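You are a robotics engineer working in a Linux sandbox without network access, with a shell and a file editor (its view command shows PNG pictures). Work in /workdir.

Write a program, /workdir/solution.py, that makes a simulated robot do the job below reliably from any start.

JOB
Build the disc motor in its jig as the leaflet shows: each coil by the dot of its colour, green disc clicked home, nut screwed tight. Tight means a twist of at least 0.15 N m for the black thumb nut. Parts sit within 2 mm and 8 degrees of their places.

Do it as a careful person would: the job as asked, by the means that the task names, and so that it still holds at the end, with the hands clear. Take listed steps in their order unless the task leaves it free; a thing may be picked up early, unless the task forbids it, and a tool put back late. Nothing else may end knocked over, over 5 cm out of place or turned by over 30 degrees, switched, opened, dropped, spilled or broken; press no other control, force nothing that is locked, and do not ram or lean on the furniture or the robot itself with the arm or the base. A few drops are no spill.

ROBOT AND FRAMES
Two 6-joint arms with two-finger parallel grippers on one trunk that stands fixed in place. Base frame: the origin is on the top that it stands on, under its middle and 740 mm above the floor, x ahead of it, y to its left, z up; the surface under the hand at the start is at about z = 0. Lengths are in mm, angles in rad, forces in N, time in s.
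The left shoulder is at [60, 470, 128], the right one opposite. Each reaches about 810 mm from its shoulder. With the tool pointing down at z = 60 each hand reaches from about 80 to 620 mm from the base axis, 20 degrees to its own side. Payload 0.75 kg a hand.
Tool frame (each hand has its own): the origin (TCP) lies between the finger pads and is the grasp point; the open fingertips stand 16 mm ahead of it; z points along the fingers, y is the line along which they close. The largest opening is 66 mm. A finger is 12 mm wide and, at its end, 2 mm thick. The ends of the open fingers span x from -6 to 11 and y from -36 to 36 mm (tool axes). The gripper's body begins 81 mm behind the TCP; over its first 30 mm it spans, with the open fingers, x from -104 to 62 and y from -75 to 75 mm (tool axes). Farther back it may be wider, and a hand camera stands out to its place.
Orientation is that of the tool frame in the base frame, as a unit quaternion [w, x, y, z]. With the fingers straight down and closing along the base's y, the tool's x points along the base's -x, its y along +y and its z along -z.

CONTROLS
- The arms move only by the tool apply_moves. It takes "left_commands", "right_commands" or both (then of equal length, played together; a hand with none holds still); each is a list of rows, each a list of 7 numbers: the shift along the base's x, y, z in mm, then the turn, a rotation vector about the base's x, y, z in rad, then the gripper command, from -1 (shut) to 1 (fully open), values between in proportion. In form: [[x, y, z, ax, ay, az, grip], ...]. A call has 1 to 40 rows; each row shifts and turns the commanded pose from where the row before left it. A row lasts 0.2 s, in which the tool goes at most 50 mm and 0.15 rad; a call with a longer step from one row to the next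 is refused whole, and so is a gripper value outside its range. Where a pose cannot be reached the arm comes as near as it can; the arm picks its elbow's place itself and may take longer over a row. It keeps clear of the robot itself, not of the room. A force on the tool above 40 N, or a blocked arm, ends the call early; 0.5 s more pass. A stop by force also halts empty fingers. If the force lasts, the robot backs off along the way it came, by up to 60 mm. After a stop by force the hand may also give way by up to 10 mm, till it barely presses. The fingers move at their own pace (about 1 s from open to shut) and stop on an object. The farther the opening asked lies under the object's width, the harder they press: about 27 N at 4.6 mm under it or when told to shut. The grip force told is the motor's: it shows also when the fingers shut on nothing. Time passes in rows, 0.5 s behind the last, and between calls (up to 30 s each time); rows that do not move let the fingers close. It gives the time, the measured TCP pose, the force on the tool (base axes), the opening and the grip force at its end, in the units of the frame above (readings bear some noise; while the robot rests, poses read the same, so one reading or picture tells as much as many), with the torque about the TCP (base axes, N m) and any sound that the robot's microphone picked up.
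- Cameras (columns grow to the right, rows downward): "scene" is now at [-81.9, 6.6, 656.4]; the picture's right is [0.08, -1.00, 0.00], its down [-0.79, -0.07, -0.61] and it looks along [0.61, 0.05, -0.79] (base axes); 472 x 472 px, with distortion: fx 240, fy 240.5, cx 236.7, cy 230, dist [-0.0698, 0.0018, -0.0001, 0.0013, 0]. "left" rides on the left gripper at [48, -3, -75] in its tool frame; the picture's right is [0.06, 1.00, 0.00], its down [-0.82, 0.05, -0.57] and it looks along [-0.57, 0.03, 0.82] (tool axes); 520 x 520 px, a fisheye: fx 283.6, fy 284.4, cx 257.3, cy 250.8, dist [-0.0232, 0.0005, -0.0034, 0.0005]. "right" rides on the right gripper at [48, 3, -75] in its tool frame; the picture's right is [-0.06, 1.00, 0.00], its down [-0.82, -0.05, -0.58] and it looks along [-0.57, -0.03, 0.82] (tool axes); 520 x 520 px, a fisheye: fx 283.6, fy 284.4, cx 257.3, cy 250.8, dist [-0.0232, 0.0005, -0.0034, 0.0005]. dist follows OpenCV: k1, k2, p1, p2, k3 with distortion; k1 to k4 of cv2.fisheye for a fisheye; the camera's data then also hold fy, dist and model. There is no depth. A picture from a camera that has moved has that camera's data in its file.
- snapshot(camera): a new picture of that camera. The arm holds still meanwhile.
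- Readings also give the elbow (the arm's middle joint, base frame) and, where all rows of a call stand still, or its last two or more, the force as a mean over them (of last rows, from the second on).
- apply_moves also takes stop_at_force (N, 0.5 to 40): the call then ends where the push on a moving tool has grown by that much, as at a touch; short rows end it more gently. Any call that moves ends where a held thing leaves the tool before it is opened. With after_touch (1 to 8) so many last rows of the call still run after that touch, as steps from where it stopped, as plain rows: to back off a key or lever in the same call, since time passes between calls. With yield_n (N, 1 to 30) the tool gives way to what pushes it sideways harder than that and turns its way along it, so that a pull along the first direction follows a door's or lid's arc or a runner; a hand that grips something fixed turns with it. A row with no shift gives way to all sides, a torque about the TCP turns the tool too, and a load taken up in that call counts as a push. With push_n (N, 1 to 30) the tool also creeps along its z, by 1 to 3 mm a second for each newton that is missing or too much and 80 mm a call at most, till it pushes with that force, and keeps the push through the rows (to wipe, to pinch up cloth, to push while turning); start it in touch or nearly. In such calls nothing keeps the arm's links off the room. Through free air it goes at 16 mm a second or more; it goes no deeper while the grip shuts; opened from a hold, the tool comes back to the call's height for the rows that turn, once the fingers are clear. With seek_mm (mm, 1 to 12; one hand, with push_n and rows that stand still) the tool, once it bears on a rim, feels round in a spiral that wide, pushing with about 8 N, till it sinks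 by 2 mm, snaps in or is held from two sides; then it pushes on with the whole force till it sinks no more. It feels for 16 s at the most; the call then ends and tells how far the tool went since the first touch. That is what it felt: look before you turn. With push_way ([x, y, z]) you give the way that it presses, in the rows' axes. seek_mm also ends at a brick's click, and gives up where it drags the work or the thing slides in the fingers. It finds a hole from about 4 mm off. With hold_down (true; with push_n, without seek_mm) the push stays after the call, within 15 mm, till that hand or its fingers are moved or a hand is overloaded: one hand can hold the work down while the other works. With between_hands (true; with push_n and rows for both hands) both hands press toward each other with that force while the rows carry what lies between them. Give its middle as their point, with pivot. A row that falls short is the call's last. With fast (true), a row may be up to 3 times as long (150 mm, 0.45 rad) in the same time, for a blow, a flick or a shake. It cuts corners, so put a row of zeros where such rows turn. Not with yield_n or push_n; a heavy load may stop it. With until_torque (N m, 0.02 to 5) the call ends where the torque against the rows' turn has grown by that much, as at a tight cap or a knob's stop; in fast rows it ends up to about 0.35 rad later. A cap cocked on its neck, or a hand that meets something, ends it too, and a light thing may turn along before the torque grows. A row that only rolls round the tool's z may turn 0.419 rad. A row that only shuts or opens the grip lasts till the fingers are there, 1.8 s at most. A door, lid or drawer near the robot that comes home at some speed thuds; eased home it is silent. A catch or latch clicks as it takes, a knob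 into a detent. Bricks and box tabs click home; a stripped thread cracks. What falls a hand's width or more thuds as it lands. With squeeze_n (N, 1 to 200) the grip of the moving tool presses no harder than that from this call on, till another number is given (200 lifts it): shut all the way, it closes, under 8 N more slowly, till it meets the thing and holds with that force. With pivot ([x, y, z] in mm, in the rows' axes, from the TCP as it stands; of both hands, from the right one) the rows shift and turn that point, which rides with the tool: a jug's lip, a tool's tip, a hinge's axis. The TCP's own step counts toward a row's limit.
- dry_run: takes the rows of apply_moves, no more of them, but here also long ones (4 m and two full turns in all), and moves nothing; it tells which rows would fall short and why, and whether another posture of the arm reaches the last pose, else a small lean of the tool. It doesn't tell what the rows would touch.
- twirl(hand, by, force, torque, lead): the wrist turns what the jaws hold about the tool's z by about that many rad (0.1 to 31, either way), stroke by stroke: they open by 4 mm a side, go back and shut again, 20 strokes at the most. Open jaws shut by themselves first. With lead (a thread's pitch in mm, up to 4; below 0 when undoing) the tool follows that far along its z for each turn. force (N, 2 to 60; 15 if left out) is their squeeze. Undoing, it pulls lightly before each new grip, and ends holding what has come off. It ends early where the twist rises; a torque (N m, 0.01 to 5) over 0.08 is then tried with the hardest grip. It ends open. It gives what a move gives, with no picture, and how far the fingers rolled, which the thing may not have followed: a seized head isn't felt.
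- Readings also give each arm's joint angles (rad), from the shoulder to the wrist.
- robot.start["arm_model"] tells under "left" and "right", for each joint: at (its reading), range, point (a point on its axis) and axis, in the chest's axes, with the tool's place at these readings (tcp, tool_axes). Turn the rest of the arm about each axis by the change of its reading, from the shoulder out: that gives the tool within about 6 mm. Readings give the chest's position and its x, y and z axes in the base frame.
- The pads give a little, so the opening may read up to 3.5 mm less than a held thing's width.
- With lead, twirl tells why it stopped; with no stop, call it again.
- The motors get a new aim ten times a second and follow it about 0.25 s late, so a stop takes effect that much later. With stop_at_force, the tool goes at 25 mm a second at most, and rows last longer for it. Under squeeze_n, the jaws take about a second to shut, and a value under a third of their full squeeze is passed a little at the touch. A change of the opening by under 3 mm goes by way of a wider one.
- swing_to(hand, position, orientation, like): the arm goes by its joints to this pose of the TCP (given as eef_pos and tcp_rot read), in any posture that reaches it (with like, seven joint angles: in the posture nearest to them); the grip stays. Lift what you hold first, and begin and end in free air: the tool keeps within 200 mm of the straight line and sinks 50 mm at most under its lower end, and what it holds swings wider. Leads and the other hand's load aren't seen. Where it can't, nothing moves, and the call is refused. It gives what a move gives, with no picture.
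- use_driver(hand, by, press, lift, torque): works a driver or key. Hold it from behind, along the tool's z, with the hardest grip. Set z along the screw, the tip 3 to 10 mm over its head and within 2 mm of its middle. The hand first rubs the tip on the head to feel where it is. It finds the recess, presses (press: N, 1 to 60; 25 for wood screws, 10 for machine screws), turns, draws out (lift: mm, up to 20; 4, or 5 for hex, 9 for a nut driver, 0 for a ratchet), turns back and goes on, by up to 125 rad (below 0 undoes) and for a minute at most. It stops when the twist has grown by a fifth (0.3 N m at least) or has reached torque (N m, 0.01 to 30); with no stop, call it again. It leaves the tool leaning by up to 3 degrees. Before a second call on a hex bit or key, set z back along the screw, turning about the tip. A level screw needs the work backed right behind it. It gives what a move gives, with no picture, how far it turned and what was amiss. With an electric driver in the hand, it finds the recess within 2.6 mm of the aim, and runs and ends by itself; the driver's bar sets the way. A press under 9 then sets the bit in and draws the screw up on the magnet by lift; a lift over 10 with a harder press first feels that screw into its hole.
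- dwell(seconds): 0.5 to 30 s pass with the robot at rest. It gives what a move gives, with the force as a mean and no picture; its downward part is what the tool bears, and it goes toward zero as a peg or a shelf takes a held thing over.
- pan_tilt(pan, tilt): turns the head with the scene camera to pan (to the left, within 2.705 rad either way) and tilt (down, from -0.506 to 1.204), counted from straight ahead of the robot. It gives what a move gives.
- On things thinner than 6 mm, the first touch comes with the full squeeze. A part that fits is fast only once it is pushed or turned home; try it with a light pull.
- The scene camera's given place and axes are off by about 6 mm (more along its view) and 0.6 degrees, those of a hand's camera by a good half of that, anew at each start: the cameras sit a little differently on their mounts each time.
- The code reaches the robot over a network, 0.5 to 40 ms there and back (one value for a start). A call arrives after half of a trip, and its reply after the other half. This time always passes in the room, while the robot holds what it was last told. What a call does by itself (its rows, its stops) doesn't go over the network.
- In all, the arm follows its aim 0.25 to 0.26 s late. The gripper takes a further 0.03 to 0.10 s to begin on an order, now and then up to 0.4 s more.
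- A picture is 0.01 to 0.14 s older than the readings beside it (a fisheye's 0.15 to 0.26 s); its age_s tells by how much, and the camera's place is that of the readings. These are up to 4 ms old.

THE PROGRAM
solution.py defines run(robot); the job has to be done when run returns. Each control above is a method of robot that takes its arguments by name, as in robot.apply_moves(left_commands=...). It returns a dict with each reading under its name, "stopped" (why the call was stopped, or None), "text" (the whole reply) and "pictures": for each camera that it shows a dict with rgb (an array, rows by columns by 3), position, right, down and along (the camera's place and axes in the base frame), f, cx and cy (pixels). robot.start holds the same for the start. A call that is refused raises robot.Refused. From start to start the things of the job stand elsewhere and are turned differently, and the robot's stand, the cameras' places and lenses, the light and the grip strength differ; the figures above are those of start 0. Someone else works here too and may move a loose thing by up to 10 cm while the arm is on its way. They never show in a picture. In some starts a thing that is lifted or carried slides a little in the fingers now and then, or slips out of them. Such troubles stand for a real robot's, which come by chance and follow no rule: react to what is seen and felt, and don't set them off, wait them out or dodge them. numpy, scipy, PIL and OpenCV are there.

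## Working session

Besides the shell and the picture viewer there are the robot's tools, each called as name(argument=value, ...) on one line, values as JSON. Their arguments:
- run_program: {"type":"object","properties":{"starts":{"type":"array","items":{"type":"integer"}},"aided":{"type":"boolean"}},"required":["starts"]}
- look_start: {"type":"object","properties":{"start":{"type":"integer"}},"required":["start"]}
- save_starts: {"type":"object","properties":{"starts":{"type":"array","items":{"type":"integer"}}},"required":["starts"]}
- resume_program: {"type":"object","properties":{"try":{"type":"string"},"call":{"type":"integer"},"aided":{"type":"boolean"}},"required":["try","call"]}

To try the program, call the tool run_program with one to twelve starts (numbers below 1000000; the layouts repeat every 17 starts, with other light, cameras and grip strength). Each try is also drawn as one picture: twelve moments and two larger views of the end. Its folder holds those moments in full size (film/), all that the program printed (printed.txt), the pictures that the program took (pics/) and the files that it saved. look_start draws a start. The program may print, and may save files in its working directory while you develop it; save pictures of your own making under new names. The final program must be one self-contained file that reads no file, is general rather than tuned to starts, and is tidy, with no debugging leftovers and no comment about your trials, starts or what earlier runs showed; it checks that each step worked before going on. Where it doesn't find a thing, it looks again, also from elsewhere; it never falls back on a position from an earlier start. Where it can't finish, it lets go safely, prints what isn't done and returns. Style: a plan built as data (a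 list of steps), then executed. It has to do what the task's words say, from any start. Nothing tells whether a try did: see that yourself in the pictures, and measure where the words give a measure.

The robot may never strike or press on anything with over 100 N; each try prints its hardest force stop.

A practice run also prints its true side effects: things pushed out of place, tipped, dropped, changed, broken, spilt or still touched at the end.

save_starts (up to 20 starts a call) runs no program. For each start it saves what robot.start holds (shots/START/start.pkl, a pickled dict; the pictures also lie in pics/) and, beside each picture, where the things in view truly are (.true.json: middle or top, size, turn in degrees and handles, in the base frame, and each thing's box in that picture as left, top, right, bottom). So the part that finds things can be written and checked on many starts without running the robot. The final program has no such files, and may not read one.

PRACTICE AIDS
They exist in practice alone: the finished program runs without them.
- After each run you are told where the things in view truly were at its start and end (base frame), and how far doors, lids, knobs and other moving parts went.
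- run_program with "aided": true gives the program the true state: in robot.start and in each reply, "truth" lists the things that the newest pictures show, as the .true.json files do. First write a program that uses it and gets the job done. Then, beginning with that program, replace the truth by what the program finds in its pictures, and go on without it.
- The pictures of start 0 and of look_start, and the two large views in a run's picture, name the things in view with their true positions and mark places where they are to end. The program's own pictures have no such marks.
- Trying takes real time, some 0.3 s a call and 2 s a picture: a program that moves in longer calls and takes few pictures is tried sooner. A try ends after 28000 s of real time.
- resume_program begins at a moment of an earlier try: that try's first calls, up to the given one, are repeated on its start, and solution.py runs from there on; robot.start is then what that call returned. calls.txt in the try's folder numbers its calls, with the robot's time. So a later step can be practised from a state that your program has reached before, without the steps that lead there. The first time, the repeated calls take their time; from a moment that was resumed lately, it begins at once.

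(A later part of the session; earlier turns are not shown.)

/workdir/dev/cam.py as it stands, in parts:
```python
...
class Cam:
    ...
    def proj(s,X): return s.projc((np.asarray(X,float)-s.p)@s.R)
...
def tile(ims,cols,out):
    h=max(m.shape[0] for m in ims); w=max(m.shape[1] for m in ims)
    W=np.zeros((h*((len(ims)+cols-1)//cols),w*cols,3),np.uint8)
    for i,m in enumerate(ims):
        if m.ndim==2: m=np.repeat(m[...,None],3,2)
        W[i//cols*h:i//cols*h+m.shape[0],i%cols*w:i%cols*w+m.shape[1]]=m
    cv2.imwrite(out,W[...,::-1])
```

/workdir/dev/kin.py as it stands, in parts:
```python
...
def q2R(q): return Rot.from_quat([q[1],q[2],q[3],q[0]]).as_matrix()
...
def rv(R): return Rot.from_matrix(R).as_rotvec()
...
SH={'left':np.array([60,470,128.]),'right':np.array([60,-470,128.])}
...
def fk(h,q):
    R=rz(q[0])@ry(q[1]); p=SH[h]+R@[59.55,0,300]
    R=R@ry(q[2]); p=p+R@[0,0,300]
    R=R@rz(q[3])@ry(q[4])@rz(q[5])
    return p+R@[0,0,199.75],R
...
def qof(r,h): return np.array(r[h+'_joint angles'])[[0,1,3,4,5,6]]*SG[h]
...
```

run_program(starts=[3,7])

```text
start 3: the program ran to its end; ended at 236 s after 284 calls; force stops 0; side effects: none; picture: runs/007_start3/film.png
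truly, at the start (base frame, mm): red motor coil middle [423.0, -2.0, 25.0], turned -94.0 degrees; yellow motor coil middle [256.0, 116.0, 25.0], turned -70.0 degrees; blue motor coil middle [321.0, 32.0, 25.0], turned 96.0 degrees; red motor coil middle [312.0, 82.0, 25.0], turned 136.0 degrees; yellow motor coil middle [177.0, 46.0, 25.0], turned 142.0 degrees; blue motor coil middle [357.0, 137.0, 25.0], turned 31.0 degrees; steel thrust bearing middle [171.0, 114.0, 20.0], turned 27.0 degrees; motor rotor middle [378.0, -306.0, 32.0], turned -138.0 degrees; brass collar middle [215.0, -1.0, 20.0], turned -35.0 degrees; green contact disc middle [179.0, -284.0, 22.0], turned 101.0 degrees; black thumb nut middle [427.0, 172.0, 22.0], turned -147.0 degrees; motor stator middle [309.0, -75.0, 58.0], turned -90.0 degrees; motor board middle [309.0, -75.0, 12.0], turned -90.0 degrees; blue work shirt middle [276.0, 387.0, 44.0], its own corners (two of the hem, then the upper outer ends) [[183.0, 380.0, 3.0], [286.0, 405.0, 2.0], [195.0, 264.0, 12.0], [208.0, 447.0, 1.0]], the middle of its top edge [384.0, 356.0, 5.0], 12% lying open; motor leaflet middle [579.0, -51.0, 133.0], turned -92.0 degrees
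truly, at the end (base frame, mm): red motor coil middle [423.0, -2.0, 25.0], turned -94.0 degrees; yellow motor coil middle [256.0, 116.0, 25.0], turned -70.0 degrees; blue motor coil middle [321.0, 32.0, 25.0], turned 96.0 degrees; red motor coil middle [312.0, 82.0, 25.0], turned 136.0 degrees; yellow motor coil middle [177.0, 46.0, 25.0], turned 142.0 degrees; blue motor coil middle [357.0, 137.0, 25.0], turned 31.0 degrees; steel thrust bearing middle [171.0, 114.0, 20.0], turned 27.0 degrees; motor rotor middle [378.0, -306.0, 32.0], turned -138.0 degrees; brass collar middle [215.0, -1.0, 20.0], turned -35.0 degrees; green contact disc middle [179.0, -284.0, 22.0], turned 101.0 degrees; black thumb nut middle [427.0, 172.0, 22.0], turned -147.0 degrees; blue work shirt middle [276.0, 387.0, 44.0], its own corners (two of the hem, then the upper outer ends) [[183.0, 380.0, 3.0], [286.0, 405.0, 2.0], [195.0, 264.0, 12.0], [208.0, 447.0, 1.0]], the middle of its top edge [384.0, 356.0, 5.0], 12% lying open; grey work shirt middle [288.0, -521.0, 46.0], its own corners (two of the hem, then the upper outer ends) [[383.0, -563.0, 2.0], [354.0, -545.0, 2.0], [385.0, -482.0, 31.0], [383.0, -494.0, 4.0]], the middle of its top edge [230.0, -499.0, 80.0], 12% lying open; motor stator middle [309.0, -75.0, 58.0], turned -90.0 degrees; motor board middle [309.0, -75.0, 12.0], turned -90.0 degrees; motor leaflet middle [579.0, -51.0, 133.0], turned -92.0 degrees
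 r [359. -75. 150.] err [-2.7  0.8  7.2] dq [ -3  -4 -17  19  24   2]  [-0.6, 1.1, 1.5]
right 3 [-3.4  -0.14  5.95  0.89  0.86 -0.04] [0.61 0.95 0.96 0.13 0.15 0.09]
right 1 [-2.86 -0.11  5.49  0.9   0.89 -0.21] [0.97 1.2  1.37 0.2  0.16 0.08]
 r [ 330. -376.  250.] err [ 1.  -1.3  5.9] dq [-14   5 -22  12  19 -23]  [2.5, 1.4, 1.7]
 l [330. 250.  90.] err [-1.1  0.5  4.9] dq [  5 -15   2 -10   6   5]  [0.3, -1.3, 1.0]
left 3 [ 0.12  2.21  4.92 -0.81 -0.06 -0.15] [0.82 0.77 0.8  0.07 0.11 0.18]
left 1 [ 0.09  2.07  5.85 -0.77 -0.07  0.05] [0.65 0.63 0.98 0.09 0.08 0.08]
 l [330. 376. 250.] err [-2.4  0.2 -4.4] dq [ 3  2 15 -9  2  9]  [-0.2, 0.2, -2.7]

start 7: the program ran to its end; ended at 234 s after 284 calls; force stops 0; side effects: none; picture: runs/007_start7/film.png
truly, at the start (base frame, mm): red motor coil middle [409.0, 14.0, 25.0], turned 50.0 degrees; yellow motor coil middle [204.0, 129.0, 25.0], turned 90.0 degrees; blue motor coil middle [355.0, 45.0, 25.0], turned -173.0 degrees; red motor coil middle [286.0, 102.0, 25.0], turned 57.0 degrees; yellow motor coil middle [211.0, -3.0, 25.0], turned 77.0 degrees; blue motor coil middle [428.0, 122.0, 25.0], turned 155.0 degrees; steel thrust bearing middle [187.0, -45.0, 20.0], turned 89.0 degrees; motor rotor middle [381.0, -240.0, 32.0], turned -90.0 degrees; brass collar middle [225.0, 177.0, 20.0], turned -15.0 degrees; green contact disc middle [173.0, -242.0, 22.0], turned -108.0 degrees; black thumb nut middle [382.0, 194.0, 22.0], turned 47.0 degrees; motor stator middle [309.0, -75.0, 58.0], turned -90.0 degrees; motor board middle [309.0, -75.0, 12.0], turned -90.0 degrees; motor leaflet middle [569.0, -73.0, 133.0], turned -88.0 degrees; blue work shirt middle [276.0, 387.0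, 44.0], its own corners (two of the hem, then the upper outer ends) [[183.0, 380.0, 3.0], [286.0, 405.0, 2.0], [195.0, 264.0, 12.0], [208.0, 447.0, 1.0]], the middle of its top edge [384.0, 356.0, 5.0], 12% lying open
truly, at the end (base frame, mm): red motor coil middle [409.0, 14.0, 25.0], turned 50.0 degrees; yellow motor coil middle [204.0, 129.0, 25.0], turned 90.0 degrees; blue motor coil middle [355.0, 45.0, 25.0], turned -173.0 degrees; red motor coil middle [286.0, 102.0, 25.0], turned 57.0 degrees; yellow motor coil middle [211.0, -3.0, 25.0], turned 77.0 degrees; blue motor coil middle [428.0, 122.0, 25.0], turned 155.0 degrees; steel thrust bearing middle [187.0, -45.0, 20.0], turned 89.0 degrees; motor rotor middle [381.0, -240.0, 32.0], turned -90.0 degrees; brass collar middle [225.0, 177.0, 20.0], turned -15.0 degrees; green contact disc middle [173.0, -242.0, 22.0], turned -108.0 degrees; black thumb nut middle [382.0, 194.0, 22.0], turned 47.0 degrees; blue work shirt middle [276.0, 387.0, 44.0], its own corners (two of the hem, then the upper outer ends) [[183.0, 380.0, 3.0], [286.0, 405.0, 2.0], [195.0, 264.0, 12.0], [208.0, 447.0, 1.0]], the middle of its top edge [384.0, 356.0, 5.0], 12% lying open; grey work shirt middle [288.0, -521.0, 46.0], its own corners (two of the hem, then the upper outer ends) [[383.0, -563.0, 2.0], [354.0, -545.0, 2.0], [385.0, -482.0, 31.0], [383.0, -494.0, 4.0]], the middle of its top edge [230.0, -499.0, 80.0], 12% lying open; motor stator middle [309.0, -75.0, 58.0], turned -90.0 degrees; motor board middle [309.0, -75.0, 12.0], turned -90.0 degrees; motor leaflet middle [569.0, -73.0, 133.0], turned -88.0 degrees
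 r [359. -75. 150.] err [-3.9  1.5  5.2] dq [  0  -4 -10  19  17  -1]  [0.8, 0.5, 1.4]
right 3 [-3.49  0.44  5.94  0.99  0.86  0.04] [0.43 0.46 0.23 0.14 0.15 0.15]
right 1 [-3.61  0.45  5.81  1.07  0.94  0.08] [0.76 0.7  0.51 0.1  0.11 0.1 ]
 r [ 330. -376.  250.] err [0.3 1.5 5.9] dq [ -5   4 -22  16  19 -16]  [2.5, 1.1, 1.9]
 l [330. 250.  90.] err [-2.7 -3.1  0.8] dq [ -4   5  -8 -16  15   3]  [3.0, -2.6, -0.1]
left 3 [ 0.46  2.21  6.   -1.02  0.05 -0.  ] [0.64 0.47 0.74 0.11 0.11 0.2 ]
left 1 [ 0.72  3.06  6.41 -1.01  0.15  0.15] [0.88 0.89 0.79 0.04 0.12 0.05]
 l [330. 376. 250.] err [-1.6 -1.6 -3.8] dq [  2   4  11 -12  -4  10]  [0.5, -0.3, -2.0]
```

```bash
cd /workdir/dev; cat > a6.py <<'EOF'
from kin import *
from scipy.optimize import least_squares
def qest(h,r):
    q=qof(r,h); p=np.array(r[h+'_eef_pos']); R=q2R(r[h+'_tcp_rot'])
    def f(x):
        pp,RR=fk(h,x); return np.r_[(pp-p)/0.1,rv(RR@R.T)/0.0008,(x-q)/0.001]
    return least_squares(f,q).x
W=np.full((4*260,6*260,3),255,np.uint8); row=0
for s in (3,7):
    out=pickle.load(open(f'../runs/007_start{s}/out.pkl','rb'))
    for h in('right','left'):
        C=np.array([q for hh,t,q,r in out if hh==h and t=='rand'])*1000; M=np.array([qest(h,r) for hh,t,q,r in out if hh==h and t=='rand'])*1000
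        Mr=np.array([qof(r,h) for hh,t,q,r in out if hh==h and t=='rand'])*1000
        print((M-Mr).mean(0),(M-Mr).std(0))
        for j in range(6):
            x=C[1:,j]-M[:-1,j]; y=M[1:,j]-M[:-1,j]
            f=lambda p: np.where(abs(x-p[0])>p[1],x-p[0]-np.sign(x-p[0])*p[1]*(1-p[2]),(x-p[0])*p[2])-y
            r=least_squares(f,[x.mean(),5,0.1]); print(s,h,j,r.x,round(r.fun.std(),2))
            for a,b in zip(x-r.x[0],y): cv2.circle(W,(int(j*260+130+np.clip(a*4,-128,128)),int(row*260+130-np.clip(b*4,-128,128))),2,(0,0,0),-1)
            W[row*260+130,j*260:j*260+260:2]=0; W[row*260:row*260+260:4,j*260+10:j*260+260:40]=(0,0,255)
        row+=1
cv2.imwrite('../pics/m1.png',W)
EOF
python3 a6.py
```

```text
[-0.07 -0.01 -0.04  0.14 -0.33  0.43] [0.6  0.57 0.59 0.58 0.5  0.6 ]
3 right 0 [7.41 5.86 0.11] 1.38
3 right 1 [-2.08 15.09  0.08] 1.45
3 right 2 [-4.42 16.14  0.43] 4.7
3 right 3 [-19.03   4.77   0.48] 1.95
3 right 4 [-9.4  34.75  0.78] 4.47
3 right 5 [6.98 6.95 0.23] 2.21
[ 0.16 -0.15 -0.01 -0.19 -0.31 -0.38] [0.6  0.47 0.51 0.51 0.58 0.54]
3 left 0 [-7.42  5.17  0.11] 1.89
3 left 1 [ 5.87 12.57  0.13] 1.39
3 left 2 [-9.39 10.7   0.16] 2.31
3 left 3 [13.14  5.56  0.44] 1.92
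3 left 4 [-4.01 26.73  0.81] 3.03
3 left 5 [-12.84  10.21   0.39] 2.88
[-0.1  -0.11 -0.06  0.01 -0.32  0.51] [0.6  0.54 0.54 0.6  0.56 0.48]
7 right 0 [7.06 5.63 0.07] 1.34
7 right 1 [-1.2  12.29  0.  ] 1.98
7 right 2 [-7.25 12.87  0.37] 2.84
7 right 3 [-19.1    8.73   0.63] 2.04
7 right 4 [-6.37 19.48  0.72] 3.18
7 right 5 [7.71 6.49 0.22] 2.02
[ 0.05 -0.13  0.07 -0.14 -0.29 -0.43] [0.66 0.58 0.59 0.56 0.53 0.58]
7 left 0 [-8.32  7.41  0.15] 1.57
7 left 1 [ 8.06 13.74  0.15] 1.36
7 left 2 [-4.97 10.36  0.25] 1.64
7 left 3 [16.95 10.42  0.68] 2.26
7 left 4 [-8.36  9.22  0.72] 2.54
7 left 5 [-14.59  11.48   0.37] 2.86
```

View /workdir/pics/m1.png

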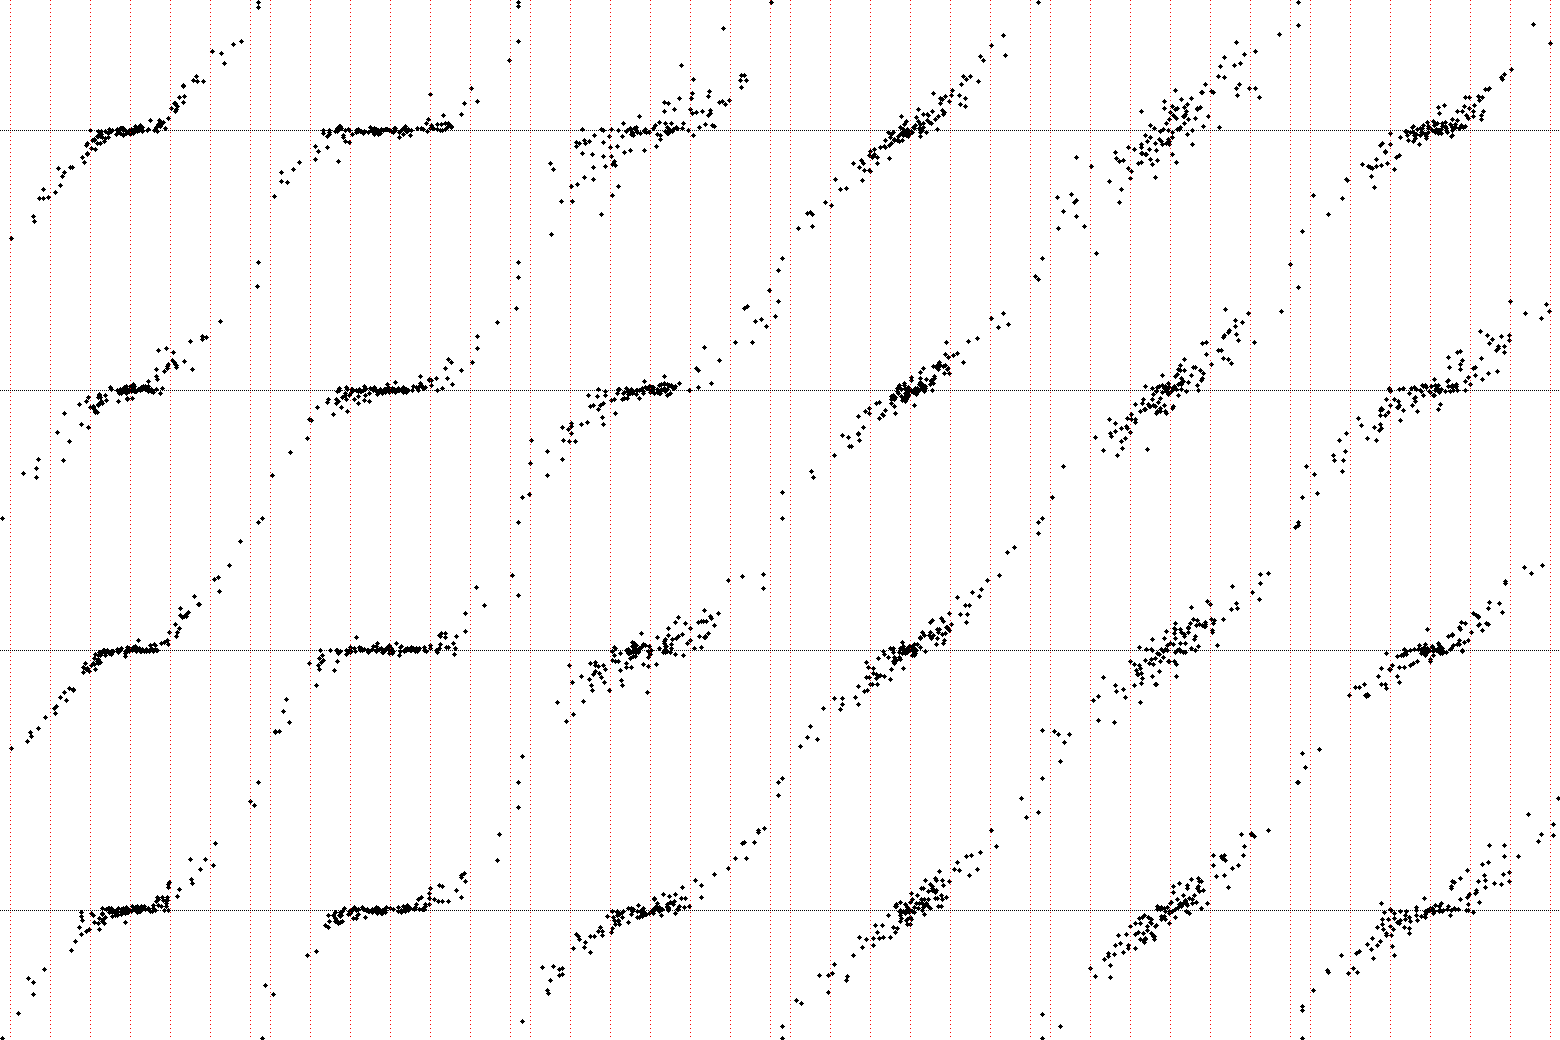

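```bash
cd /workdir/dev; cat > a7.py <<'EOF'
from cam import *
from scipy.ndimage import map_coordinates
from scipy.optimize import least_squares
def chain(h,q):
    R=np.eye(3); p=SH[h].copy(); A=[];P=[]
    for j,(ax,off) in enumerate([(2,0),(1,[59.55,0,300]),(1,[0,0,300]),(2,0),(1,0),(2,[0,0,199.75])]):
        A.append(R[:,ax]);P.append(p); R=R@(rz if ax==2 else ry)(q[j]); p=p+R@(np.zeros(3)+off)
    return np.array(A),np.array(P),p,R
for s in (3,7):
    out=pickle.load(open(f'../runs/007_start{s}/out.pkl','rb'))
    for h in('right','left'):
        X=[];T=[]
        for hh,t,q,r in out:
            if hh==h and t=='rand':
                A,P,p,R=chain(h,q); T.append(np.cross(A,p-P)@r[h+'_wrist_force']/1000+A@r[h+'_moment']); X.append(q-qof(r,h))
        X=np.array(X);T=np.array(T)
        print(s,h,np.array([np.polyfit(X[:,j],T[:,j],1)[0] for j in range(6)]),np.array([np.corrcoef(X[:,j],T[:,j])[0,1] for j in range(6)]),T.std(0),T.mean(0))
ims=[]
for s in range(0,17,2):
    d=pickle.load(open(f'../shots/{s}/start.pkl','rb'))
    for h in ('left','right'):
        c=Cam(d['pictures'][h]); R=q2R(d[h+'_tcp_rot']); c.p=(c.p-d[h+'_eef_pos'])@R; c.R=R.T@c.R
        print(s,h,c.p,rv(c.R)/D,c.c,end=' | ')
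        m=cv2.resize(c.rgb,None,fx=2,fy=2,interpolation=cv2.INTER_CUBIC)
        for side in(1,-1):
            P=np.array([[-17,35.5,-54],[-1.8,33,15.3],[6.8,33,16],[19.6,53.7,-38.4]])*[1,side,1]
            P=np.concatenate([np.linspace(a,b,12) for a,b in zip(P,P[1:])])
            for u in c.proj(P): cv2.circle(m,(int(u[0]*2+1),int(u[1]*2+1)),1,(255,0,0),-1)
        ims.append(m[360:560,250:780])
    print()
tile(ims[:12],3,'../pics/m1.png')
EOF
python3 a7.py
```

```text
3 right [ -9.66 -22.4  -55.41  -7.54 -47.23  -6.68] [-0.19 -0.36 -0.43 -0.21 -0.38 -0.7 ] [0.24 0.61 0.99 0.11 0.68 0.05] [ 0.    0.16  0.04  0.   -0.04  0.  ]
3 left [-14.02 -24.31 -98.25  -7.94 -15.32  -4.75] [-0.32 -0.44 -0.78 -0.22 -0.13 -0.59] [0.18 0.41 0.84 0.11 0.44 0.05] [ 0.03  0.17  0.05  0.03 -0.05  0.01]
7 right [-14.77 -12.43 -88.89  -3.89 -52.1   -7.19] [-0.26 -0.22 -0.56 -0.11 -0.32 -0.72] [0.27 0.53 0.98 0.11 0.7  0.04] [ 0.02  0.18  0.01  0.01 -0.09 -0.  ]
7 left [ -21.58  -21.75 -108.44   -3.41  -22.34   -5.81] [-0.55 -0.44 -0.81 -0.09 -0.17 -0.68] [0.2  0.39 0.78 0.11 0.43 0.05] [-0.01  0.16  0.04 -0.01 -0.06 -0.01]
0 left [ 48.19  -1.81 -73.77] [-28.09 -26.4   83.65] [257.3 250.8] | 0 right [ 47.51   2.46 -74.47] [-26.95 -28.52  90.15] [257.3 250.8] | 
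2 left [ 47.13  -2.25 -73.9 ] [-28.11 -26.49  83.51] [257.3 250.8] | 2 right [ 48.13   2.33 -74.78] [-27.   -28.43  90.17] [257.3 250.8] | 
4 left [ 49.13  -2.26 -74.07] [-28.01 -26.39  83.72] [257.3 250.8] | 4 right [ 47.22   2.97 -74.92] [-26.86 -28.4   90.33] [257.3 250.8] | 
6 left [ 46.78  -3.35 -73.91] [-28.1  -26.56  83.6 ] [257.3 250.8] | 6 right [ 48.97   2.73 -74.88] [-26.97 -28.63  90.2 ] [257.3 250.8] | 
8 left [ 48.44  -3.85 -74.05] [-28.14 -26.48  83.69] [257.3 250.8] | 8 right [ 47.95   3.45 -74.46] [-26.83 -28.54  90.32] [257.3 250.8] | 
10 left [ 47.58  -3.95 -74.  ] [-28.07 -26.49  83.59] [257.3 250.8] | 10 right [ 48.42   3.09 -74.4 ] [-26.94 -28.51  90.14] [257.3 250.8] | 
12 left [ 46.74  -2.35 -74.09] [-28.17 -26.37  83.71] [257.3 250.8] | 12 right [ 48.27   2.28 -74.58] [-26.96 -28.59  90.26] [257.3 250.8] | 
14 left [ 49.37  -3.16 -73.66] [-28.15 -26.4   83.61] [257.3 250.8] | 14 right [ 47.42   3.63 -74.62] [-26.93 -28.55  90.15] [257.3 250.8] | 
16 left [ 48.93  -2.35 -74.07] [-28.11 -26.45  83.61] [257.3 250.8] | 16 right [ 47.27   2.73 -74.88] [-26.79 -28.45  90.27] [257.3 250.8] | 
```

View /workdir/pics/m1.png

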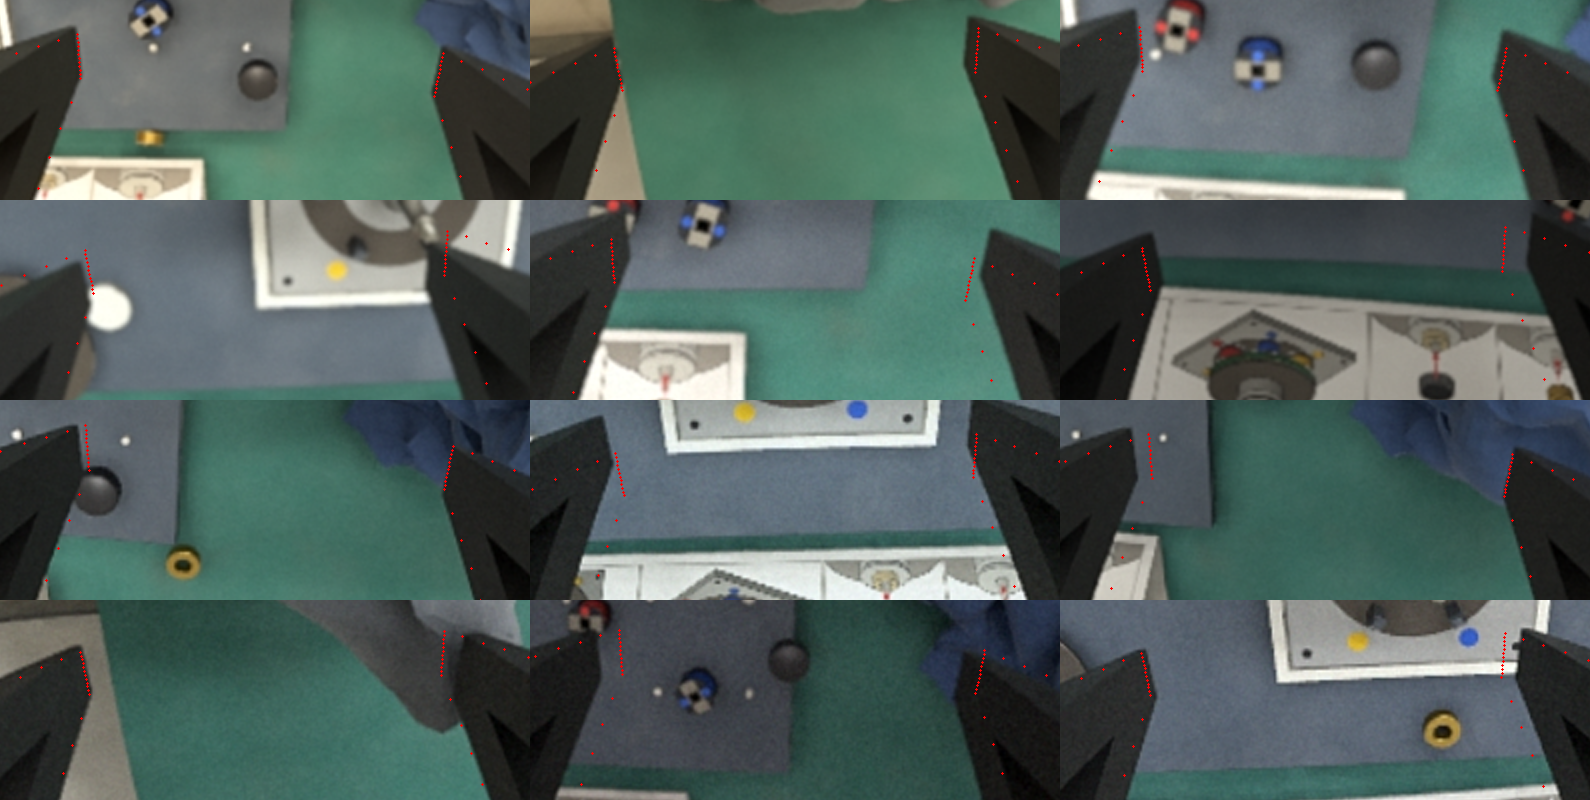

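```bash
mkdir -p /workdir/src; cd /workdir/src; cat > 00_head.py <<'EOF'
"""Builds the disc motor in its jig, in the order of the leaflet.

All work is done in the board's frame: the origin lies on the table under the shaft, x points to
the leaflet, y to the left and z up (mm, rad).  Each arm learns where its hand truly is by looking
at the stator.  Parts are found by fitting their outlines to pictures, where they lie and again in
the fingers.  A part that leans, lies on its side or on its back, or is out of reach of the arm
that can mount it, is first set down where that arm can take it properly.
"""
from dataclasses import dataclass, field
from functools import cached_property

import cv2
import numpy as np
from scipy import ndimage
from scipy.spatial.transform import Rotation

DEG = np.pi / 180
UP = np.array([0.0, 0.0, 1.0])


class Setback(Exception):
    """An attempt went wrong; the step may be tried afresh."""


# ---------------------------------------------------------------- geometry

def rot_x(a):
    c, s = np.cos(a), np.sin(a)
    return np.array([[1, 0, 0], [0, c, -s], [0, s, c]])


def rot_y(a):
    c, s = np.cos(a), np.sin(a)
    return np.array([[c, 0, s], [0, 1, 0], [-s, 0, c]])


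def rot_z(a):
    c, s = np.cos(a), np.sin(a)
    return np.array([[c, -s, 0], [s, c, 0], [0, 0, 1]])


def turn(vector):
    return cv2.Rodrigues(np.array(vector, float))[0]


def turn_vector(matrix):
    return Rotation.from_matrix(matrix).as_rotvec()


def norm(v):
    return np.linalg.norm(v, axis=-1)


def unit(v):
    v = np.asarray(v, float)
    return v / (norm(v)[..., None] + 1e-12)


def heading(v):
    return np.arctan2(v[1], v[0])


def wrap(angle, period=2 * np.pi):
    return (angle + period / 2) % period - period / 2


class Pose:
    """A frame: its origin p and its axes, the columns of R."""

    def __init__(self, p=(0, 0, 0), R=np.eye(3)):
        self.p, self.R = np.array(p, float), R

    def __matmul__(self, other):
        return Pose(self.p + self.R @ other.p, self.R @ other.R)

    def inverse(self):
        return Pose(-self.p @ self.R, self.R.T)

    def outer(self, points):
        return np.asarray(points, float) @ self.R.T + self.p

    def inner(self, points):
        return (np.asarray(points, float) - self.p) @ self.R

    def shifted(self, shift):
        return Pose(self.p + shift, self.R)

    def raised(self, height):
        return self.shifted(height * UP)

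    def nudged(self, step):
        """Shifted by step[:3] and turned by step[3:] about its own origin, in outer axes."""
        return Pose(self.p + step[:3], turn(step[3:]) @ self.R)

    def minus(self, other):
        return np.r_[self.p - other.p, turn_vector(self.R @ other.R.T)]

    @property
    def axis(self):
        return self.R[:, 2]

    @property
    def tilt(self):
        return np.arccos(np.clip(self.R[2, 2], -1, 1))
EOF
cat > 10_view.py <<'EOF'
# ---------------------------------------------------------------- pictures

def sample(image, pixels):
    """The image's values at sub-pixel places (an array of any shape that ends in 2)."""
    flat = np.asarray(pixels, np.float32).reshape(-1, 2)
    grid = np.zeros((len(flat) // 256 + 1, 256, 2), np.float32)
    grid.reshape(-1, 2)[:len(flat)] = flat
    values = cv2.remap(image, grid, None, cv2.INTER_LINEAR)
    values = values.reshape(-1, *image.shape[2:])[:len(flat)]
    return values.reshape(np.shape(pixels)[:-1] + image.shape[2:])


def opponent(rgb):
    """Log brightness, red against green, and yellow against blue."""
    r, g, b = np.moveaxis(np.log(np.asarray(rgb, np.float32) + 15), -1, 0)
    return np.stack([(r + g + b) / 3, r - g, (r + g) / 2 - b], -1)


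def ground_grid(xs, ys, z):
    x, y = np.meshgrid(xs, ys, indexing="ij")
    return np.stack([x, y, np.full(x.shape, float(z))], -1)


class View:
    """A picture with its lens and the camera's pose."""

    def __init__(self, picture):
        self.rgb = np.asarray(picture["rgb"], np.float32)
        u, _, v = np.linalg.svd(np.array([picture[k] for k in ("right", "down", "along")]).T)
        self.pose = Pose(picture["position"], u @ v)
        self.focal = np.array([picture["f"], picture.get("fy", picture["f"])])
        self.centre = np.array([picture["cx"], picture["cy"]])
        self.dist = np.array(picture.get("dist", np.zeros(5)), float)
        self.fisheye = picture.get("model") == "fisheye"
        self.open = np.zeros(self.rgb.shape[:2], np.float32)
        self.open[3:-3, 3:-3] = 1
        if self.fisheye:
            rows, cols = np.indices(self.open.shape)
            self.open[np.hypot(cols - self.centre[0], rows - self.centre[1]) > 1.02 * self.focal[0]] = 0

    def lens(self, points):
        """Pixels of points given in the camera's axes."""
        x, y, z = np.moveaxis(points, -1, 0)
        k = self.dist
        if self.fisheye:
            r = np.hypot(x, y) + 1e-9
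            t = np.arctan2(r, z)
            s = t * t
            scale = t * (1 + s * (k[0] + s * (k[1] + s * (k[2] + s * k[3])))) / r
            flat = x * scale, y * scale
        else:
            z = np.maximum(z, 0.5 * np.hypot(x, y))
            x, y = x / z, y / z
            s = x * x + y * y
            scale = 1 + s * (k[0] + s * (k[1] + s * k[4]))
            flat = (x * scale + 2 * k[2] * x * y + k[3] * (s + 2 * x * x),
                    y * scale + 2 * k[3] * x * y + k[2] * (s + 2 * y * y))
        return np.stack(flat, -1) * self.focal + self.centre

    def project(self, points):
        return self.lens(self.pose.inner(points))

    def shows(self, points):
        return sample(self.open, self.project(points)) > 0.99

    def colours(self, points):
        return sample(self.rgb, self.project(points))

    def across(self, points, tangents):
        """Pixels of edge points, and the unit normals of their edges in the picture."""
        pixels = self.project(points)
        along = unit(self.project(points + 0.05 * tangents) - pixels)
        return pixels, along[..., ::-1] * [1, -1]

    @cached_property
    def smooth(self):
        return cv2.GaussianBlur(self.rgb, (0, 0), 0.6)

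    def nearest_edges(self, pixels, normals, reach):
        """How far along each normal the likeliest edge lies (pixels), and how clear it is (0 to 1)."""
        steps = np.arange(-np.ceil(reach) - 1.5, np.ceil(reach) + 1.6, 0.5)
        profile = sample(self.smooth, pixels[:, None] + steps[:, None] * normals[:, None])
        change = profile[:, 3:] - profile[:, :-3]
        grey = change.mean(-1)
        strength = np.hypot(grey, 1.5 * norm(change - grey[..., None]))
        places = (steps[3:] + steps[:-3])[1:-1] / 2
        before, middle, after = strength[:, :-2], strength[:, 1:-1], strength[:, 2:]
        floor = 2 + 0.03 * profile.mean((1, 2))
        clear = middle ** 2 / (middle ** 2 + floor[:, None] ** 2)
        merit = (middle >= before) * (middle > after) * clear * middle ** 0.25 * np.exp(-0.5 * (places / reach) ** 2)
        best = np.arange(len(pixels)), merit.argmax(1)
        bend = np.minimum(before[best] + after[best] - 2 * middle[best], -1e-6)
        offset = places[best[1]] + np.clip(0.25 * (before[best] - after[best]) / bend, -0.25, 0.25)
        return offset, clear[best] * (merit[best] > 0)


# ---------------------------------------------------------------- outlines and their fitting

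def circle(radius, z, count, centre=(0, 0)):
    """Edge samples, one to a row: the point, then the tangent."""
    a = (np.arange(count) + 0.5) * 2 * np.pi / count
    c, s = np.cos(a), np.sin(a)
    return np.c_[centre[0] + radius * c, centre[1] + radius * s, np.full(count, z), -s, c, np.zeros(count)]


def line(start, end, count):
    start, end = np.array(start, float), np.array(end, float)
    share = (np.arange(count)[:, None] + 0.75) / (count + 0.5)
    return np.c_[start + share * (end - start), np.tile(unit(end - start), (count, 1))]


def rectangle(half_x, half_y, z, count):
    corners = [(half_x * i, half_y * j, z) for i, j in ((1, 1), (-1, 1), (-1, -1), (1, -1), (1, 1))]
    return np.vstack([line(a, b, count) for a, b in zip(corners, corners[1:])])


def behind_cylinders(points, eye, cylinders, grow=-0.15):
    """Which points are hidden from the eye by cylinders (radius, bottom, top) about the z axis."""
    way = eye - points
    a = (way[:, :2] ** 2).sum(1) + 1e-9
    b = (points[:, :2] * way[:, :2]).sum(1)
    c = (points[:, :2] ** 2).sum(1)
    rise = np.where(np.abs(way[:, 2]) < 1e-6, 1e-6, way[:, 2])
    hidden = np.zeros(len(points), bool)
    for radius, bottom, top in cylinders:
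        root = np.sqrt(np.maximum(b * b - a * (c - (radius + grow) ** 2), 0))
        t0, t1 = (bottom - grow - points[:, 2]) / rise, (top + grow - points[:, 2]) / rise
        enter = np.maximum(np.maximum((-b - root) / a, np.minimum(t0, t1)), 0)
        leave = np.minimum(np.minimum((-b + root) / a, np.maximum(t0, t1)), 1)
        hidden |= enter < leave
    return hidden


@dataclass
class Outline:
    """Edges of a thing, and the coaxial cylinders that hide them and add flanks of their own."""
    edges: np.ndarray
    cylinders: tuple = ()

    def seen_from(self, eye):
        rows = [self.edges]
        distance = np.hypot(eye[0], eye[1])
        for radius, bottom, top in self.cylinders:
            count = int((top - bottom) * distance / norm(eye) / 1.8)
            if count and distance > 1.05 * radius:
                for side in (1, -1):
                    foot = rot_z(heading(eye) + side * np.arccos(radius / distance))[:, 0] * radius
                    rows.append(line(foot + bottom * UP, foot + top * UP, count))
        rows = np.vstack(rows)
        return rows[~behind_cylinders(rows[:, :3], eye, self.cylinders)]


def unhidden(view, points, blockers):
    """Which points the view shows past the fingers and the blockers, each (pose, cylinders)."""
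    shown = view.shows(points)
    for pose, cylinders in blockers:
        shown &= ~behind_cylinders(pose.inner(points), pose.inner(view.pose.p), cylinders, 0.7)
    return shown


def visible_edges(outline, pose, view, blockers=()):
    rows = outline.seen_from(pose.inner(view.pose.p))
    points, tangents = pose.outer(rows[:, :3]), rows[:, 3:] @ pose.R.T
    shown = unhidden(view, points, blockers)
    return points[shown], tangents[shown]


@dataclass
class Fit:
    pose: Pose
    support: float
    count: int
    information: np.ndarray


def stiffness(spread, axes=np.eye(3)):
    """The weight matrix of a pose known within `spread` (three shifts, three turns) along these axes."""
    both = np.kron(np.eye(2), axes)
    return both @ np.diag(np.array(spread, float) ** -2) @ both.T


def fit_outline(outline, guess, views, prior, reaches=(4, 3, 2, 1.2, 1.2), blockers=(), start=None):
    """Moves the outline onto the pictures' edges; `prior` ties it to the guess."""
    pose = start or guess
    fit = Fit(pose, 0.0, 0, np.zeros((6, 6)))
    for reach in reaches:
        slopes, offsets, clarity = [], [], []
        for view in views:
            points, tangents = visible_edges(outline, pose, view, blockers)
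            pixels, normals = view.across(points, tangents)
            offset, clear = view.nearest_edges(pixels, normals, reach)
            moved = view.project(points + 0.01 * np.eye(3)[:, None]) - pixels
            slope = (moved * normals).sum(-1).T / 0.01
            slopes.append(np.c_[slope, np.cross(points - pose.p, slope)])
            offsets.append(offset)
            clarity.append(clear)
        slopes, offsets, clarity = np.vstack(slopes), np.concatenate(offsets), np.concatenate(clarity)
        if len(offsets) < 12:
            return Fit(pose, 0.0, len(offsets), fit.information)
        step, drift = np.zeros(6), pose.minus(guess)
        for width in (reach, 0.6 * reach, 0.4 * reach, 0.3 * reach):
            weights = clarity / (1 + ((offsets - slopes @ step) / width) ** 2) ** 2 / (0.4 * reach) ** 2
            information = slopes.T @ (weights[:, None] * slopes)
            step = np.linalg.solve(information + prior, slopes.T @ (weights * offsets) - prior @ drift)
        pose = pose.nudged(step)
        support = np.mean(clarity * np.exp(-0.5 * ((offsets - slopes @ step) / 0.7) ** 2))
        fit = Fit(pose, float(support), len(offsets), information)
    return fit
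EOF
cd ../dev; cat > lib.py <<'EOF'
import glob,pickle,json,sys,time
for _f in sorted(glob.glob('/workdir/src/[0-9]*.py')): exec(compile(open(_f).read(),_f,'exec'))
np.set_printoptions(precision=2, suppress=True, linewidth=200)
def tile(ims,cols,out='/workdir/pics/m1.png'):
    h=max(m.shape[0] for m in ims); w=max(m.shape[1] for m in ims)
    W=np.zeros((h*((len(ims)+cols-1)//cols),w*cols,3),np.uint8)
    for i,m in enumerate(ims):
        if m.ndim==2: m=np.repeat(m[...,None],3,2)
        W[i//cols*h:i//cols*h+m.shape[0],i%cols*w:i%cols*w+m.shape[1]]=np.clip(m,0,255)
    cv2.imwrite(out,W[...,::-1])
def crop(view,centre,half=50,size=250,pts=(),text='',gamma=0.8):
    c=view.project(centre) if len(centre)==3 else np.array(centre,float); k=size/(2*half)
    M=np.array([[-k,0,size/2+k*c[0]],[0,-k,size/2+k*c[1]]])
    m=cv2.warpAffine((255*(view.rgb/255)**gamma).astype(np.uint8),M,(size,size),flags=cv2.INTER_CUBIC)
    for P,col in zip(pts,[(255,0,255),(0,255,0),(0,255,255)]):
        for u in view.project(P)@M[:,:2].T+M[:,2]:
            if abs(u).max()<2000: cv2.circle(m,(int(u[0]*16),int(u[1]*16)),9,col,-1,cv2.LINE_AA,4)
    for i,t in enumerate(text.split('\n')): cv2.putText(m,t,(2,11+12*i),0,0.38,(255,255,0),1,cv2.LINE_AA)
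    return m
EOF
cat > a8.py <<'EOF'
from lib import *
from scipy.optimize import least_squares
MOUNT={'left':Pose([48,-3,-74.7],turn(np.array([-28.09,-26.44,83.63])*DEG)),'right':Pose([48,3,-74.7],turn(np.array([-26.89,-28.52,90.22])*DEG))}
V=[]
for s in range(17):
    d=pickle.load(open(f'../shots/{s}/start.pkl','rb'))
    for h in MOUNT: v=View(d['pictures'][h]); v.pose=MOUNT[h]; V.append(v)
def model(g):
    P=np.array([[-13+g[0],35,-35],[-1.8+g[1],33,15.6+g[2]],[6.8+g[3],33,15.6+g[4]],[6.8+g[5],35,15.6+g[4]],[17+g[6],49.5,-27]])
    return Outline(np.vstack([line(P[a]*[1,s,1],P[b]*[1,s,1],n) for s in(1,-1) for a,b,n in((0,1,24),(1,2,10),(3,4,20))]))
g=np.zeros(7)
def coarse(v,o):
    S=np.stack(np.meshgrid(*[np.arange(-7,7.1,.7)]*3),-1).reshape(-1,3)
    px,n=v.across(o.edges[:,:3]+S[:,None],o.edges[:,3:])
    F=opponent(v.smooth); d=norm(sample(F,px+1.5*n)-sample(F,px-1.5*n)); return Pose(S[np.minimum(d,.4).mean(1).argmax()])
P0=[coarse(v,model(g)) for v in V]
for it in range(6):
    o=model(g); F=[fit_outline(o,p,[v],stiffness([5]*3+[.003]*3)) for v,p in zip(V,P0)]; P0=[Pose(f.pose.p) for f in F]
    obs=[]
    for v,f in zip(V,F):
        px,n=v.across(f.pose.outer(o.edges[:,:3]),o.edges[:,3:]); off,cl=v.nearest_edges(px,n,2); obs.append((px+off[:,None]*n,n,cl))
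    r=least_squares(lambda x:np.concatenate([((v.project(f.pose.outer(model(x).edges[:,:3]))-t)*n).sum(1)*cl for v,f,(t,n,cl) in zip(V,F,obs)]+[x*.3]),g,loss='cauchy',f_scale=.5); g=r.x
    X=np.array([f.pose.minus(Pose()) for f in F]); X[:,3:]/=DEG
    print(g,X.mean(0),X.std(0),np.mean([f.support for f in F]),min(f.support for f in F))
print(X[:4])
tile([crop(v,[257,232],130,520,[f.pose.outer(o.edges[:,:3])])[100:380] for v,f in list(zip(V,F))[:6]],3)
EOF
python3 a8.py
```

```text
[-0.36  0.09 -2.63 -0.19 -2.2   0.9  -0.12] [ 0.6  -0.1   2.96 -0.01  0.39  0.02] [2.64 1.83 2.78 0.09 0.08 0.13] 0.7196141993311943 0.608113348299131
[-0.46  0.02 -3.07  0.98 -3.07  1.28 -0.17] [ 0.57 -0.1   2.85 -0.02  0.21  0.02] [2.63 1.84 2.73 0.13 0.1  0.14] 0.8752931858779519 0.7694801102084924
[-0.52  0.06 -3.06  0.56 -3.12  1.34 -0.2 ] [ 0.55 -0.09  2.84 -0.03  0.12  0.03] [2.64 1.85 2.81 0.17 0.11 0.15] 0.9411072024689932 0.8735410432561115
[-0.54  0.09 -3.06  0.51 -3.12  1.37 -0.22] [ 0.53 -0.09  2.84 -0.02  0.07  0.03] [2.64 1.85 2.81 0.17 0.11 0.15] 0.9425039297569474 0.8782480715626797
[-0.55  0.1  -3.06  0.49 -3.12  1.38 -0.23] [ 0.52 -0.09  2.84 -0.02  0.04  0.03] [2.64 1.85 2.81 0.18 0.11 0.15] 0.943306657272798 0.8757364352699029
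[-0.56  0.11 -3.06  0.45 -3.13  1.39 -0.23] [ 0.52 -0.09  2.84 -0.02  0.02  0.03] [2.64 1.85 2.81 0.17 0.11 0.15] 0.9433512083237173 0.8770703588207767
[[-0.41 -1.52  3.17  0.    0.04 -0.16]
 [ 0.19 -0.84  6.52 -0.06 -0.15  0.09]
 [ 0.09  0.12  2.05 -0.23 -0.1   0.12]
 [ 1.36 -0.94  1.15  0.07  0.07  0.06]]
```

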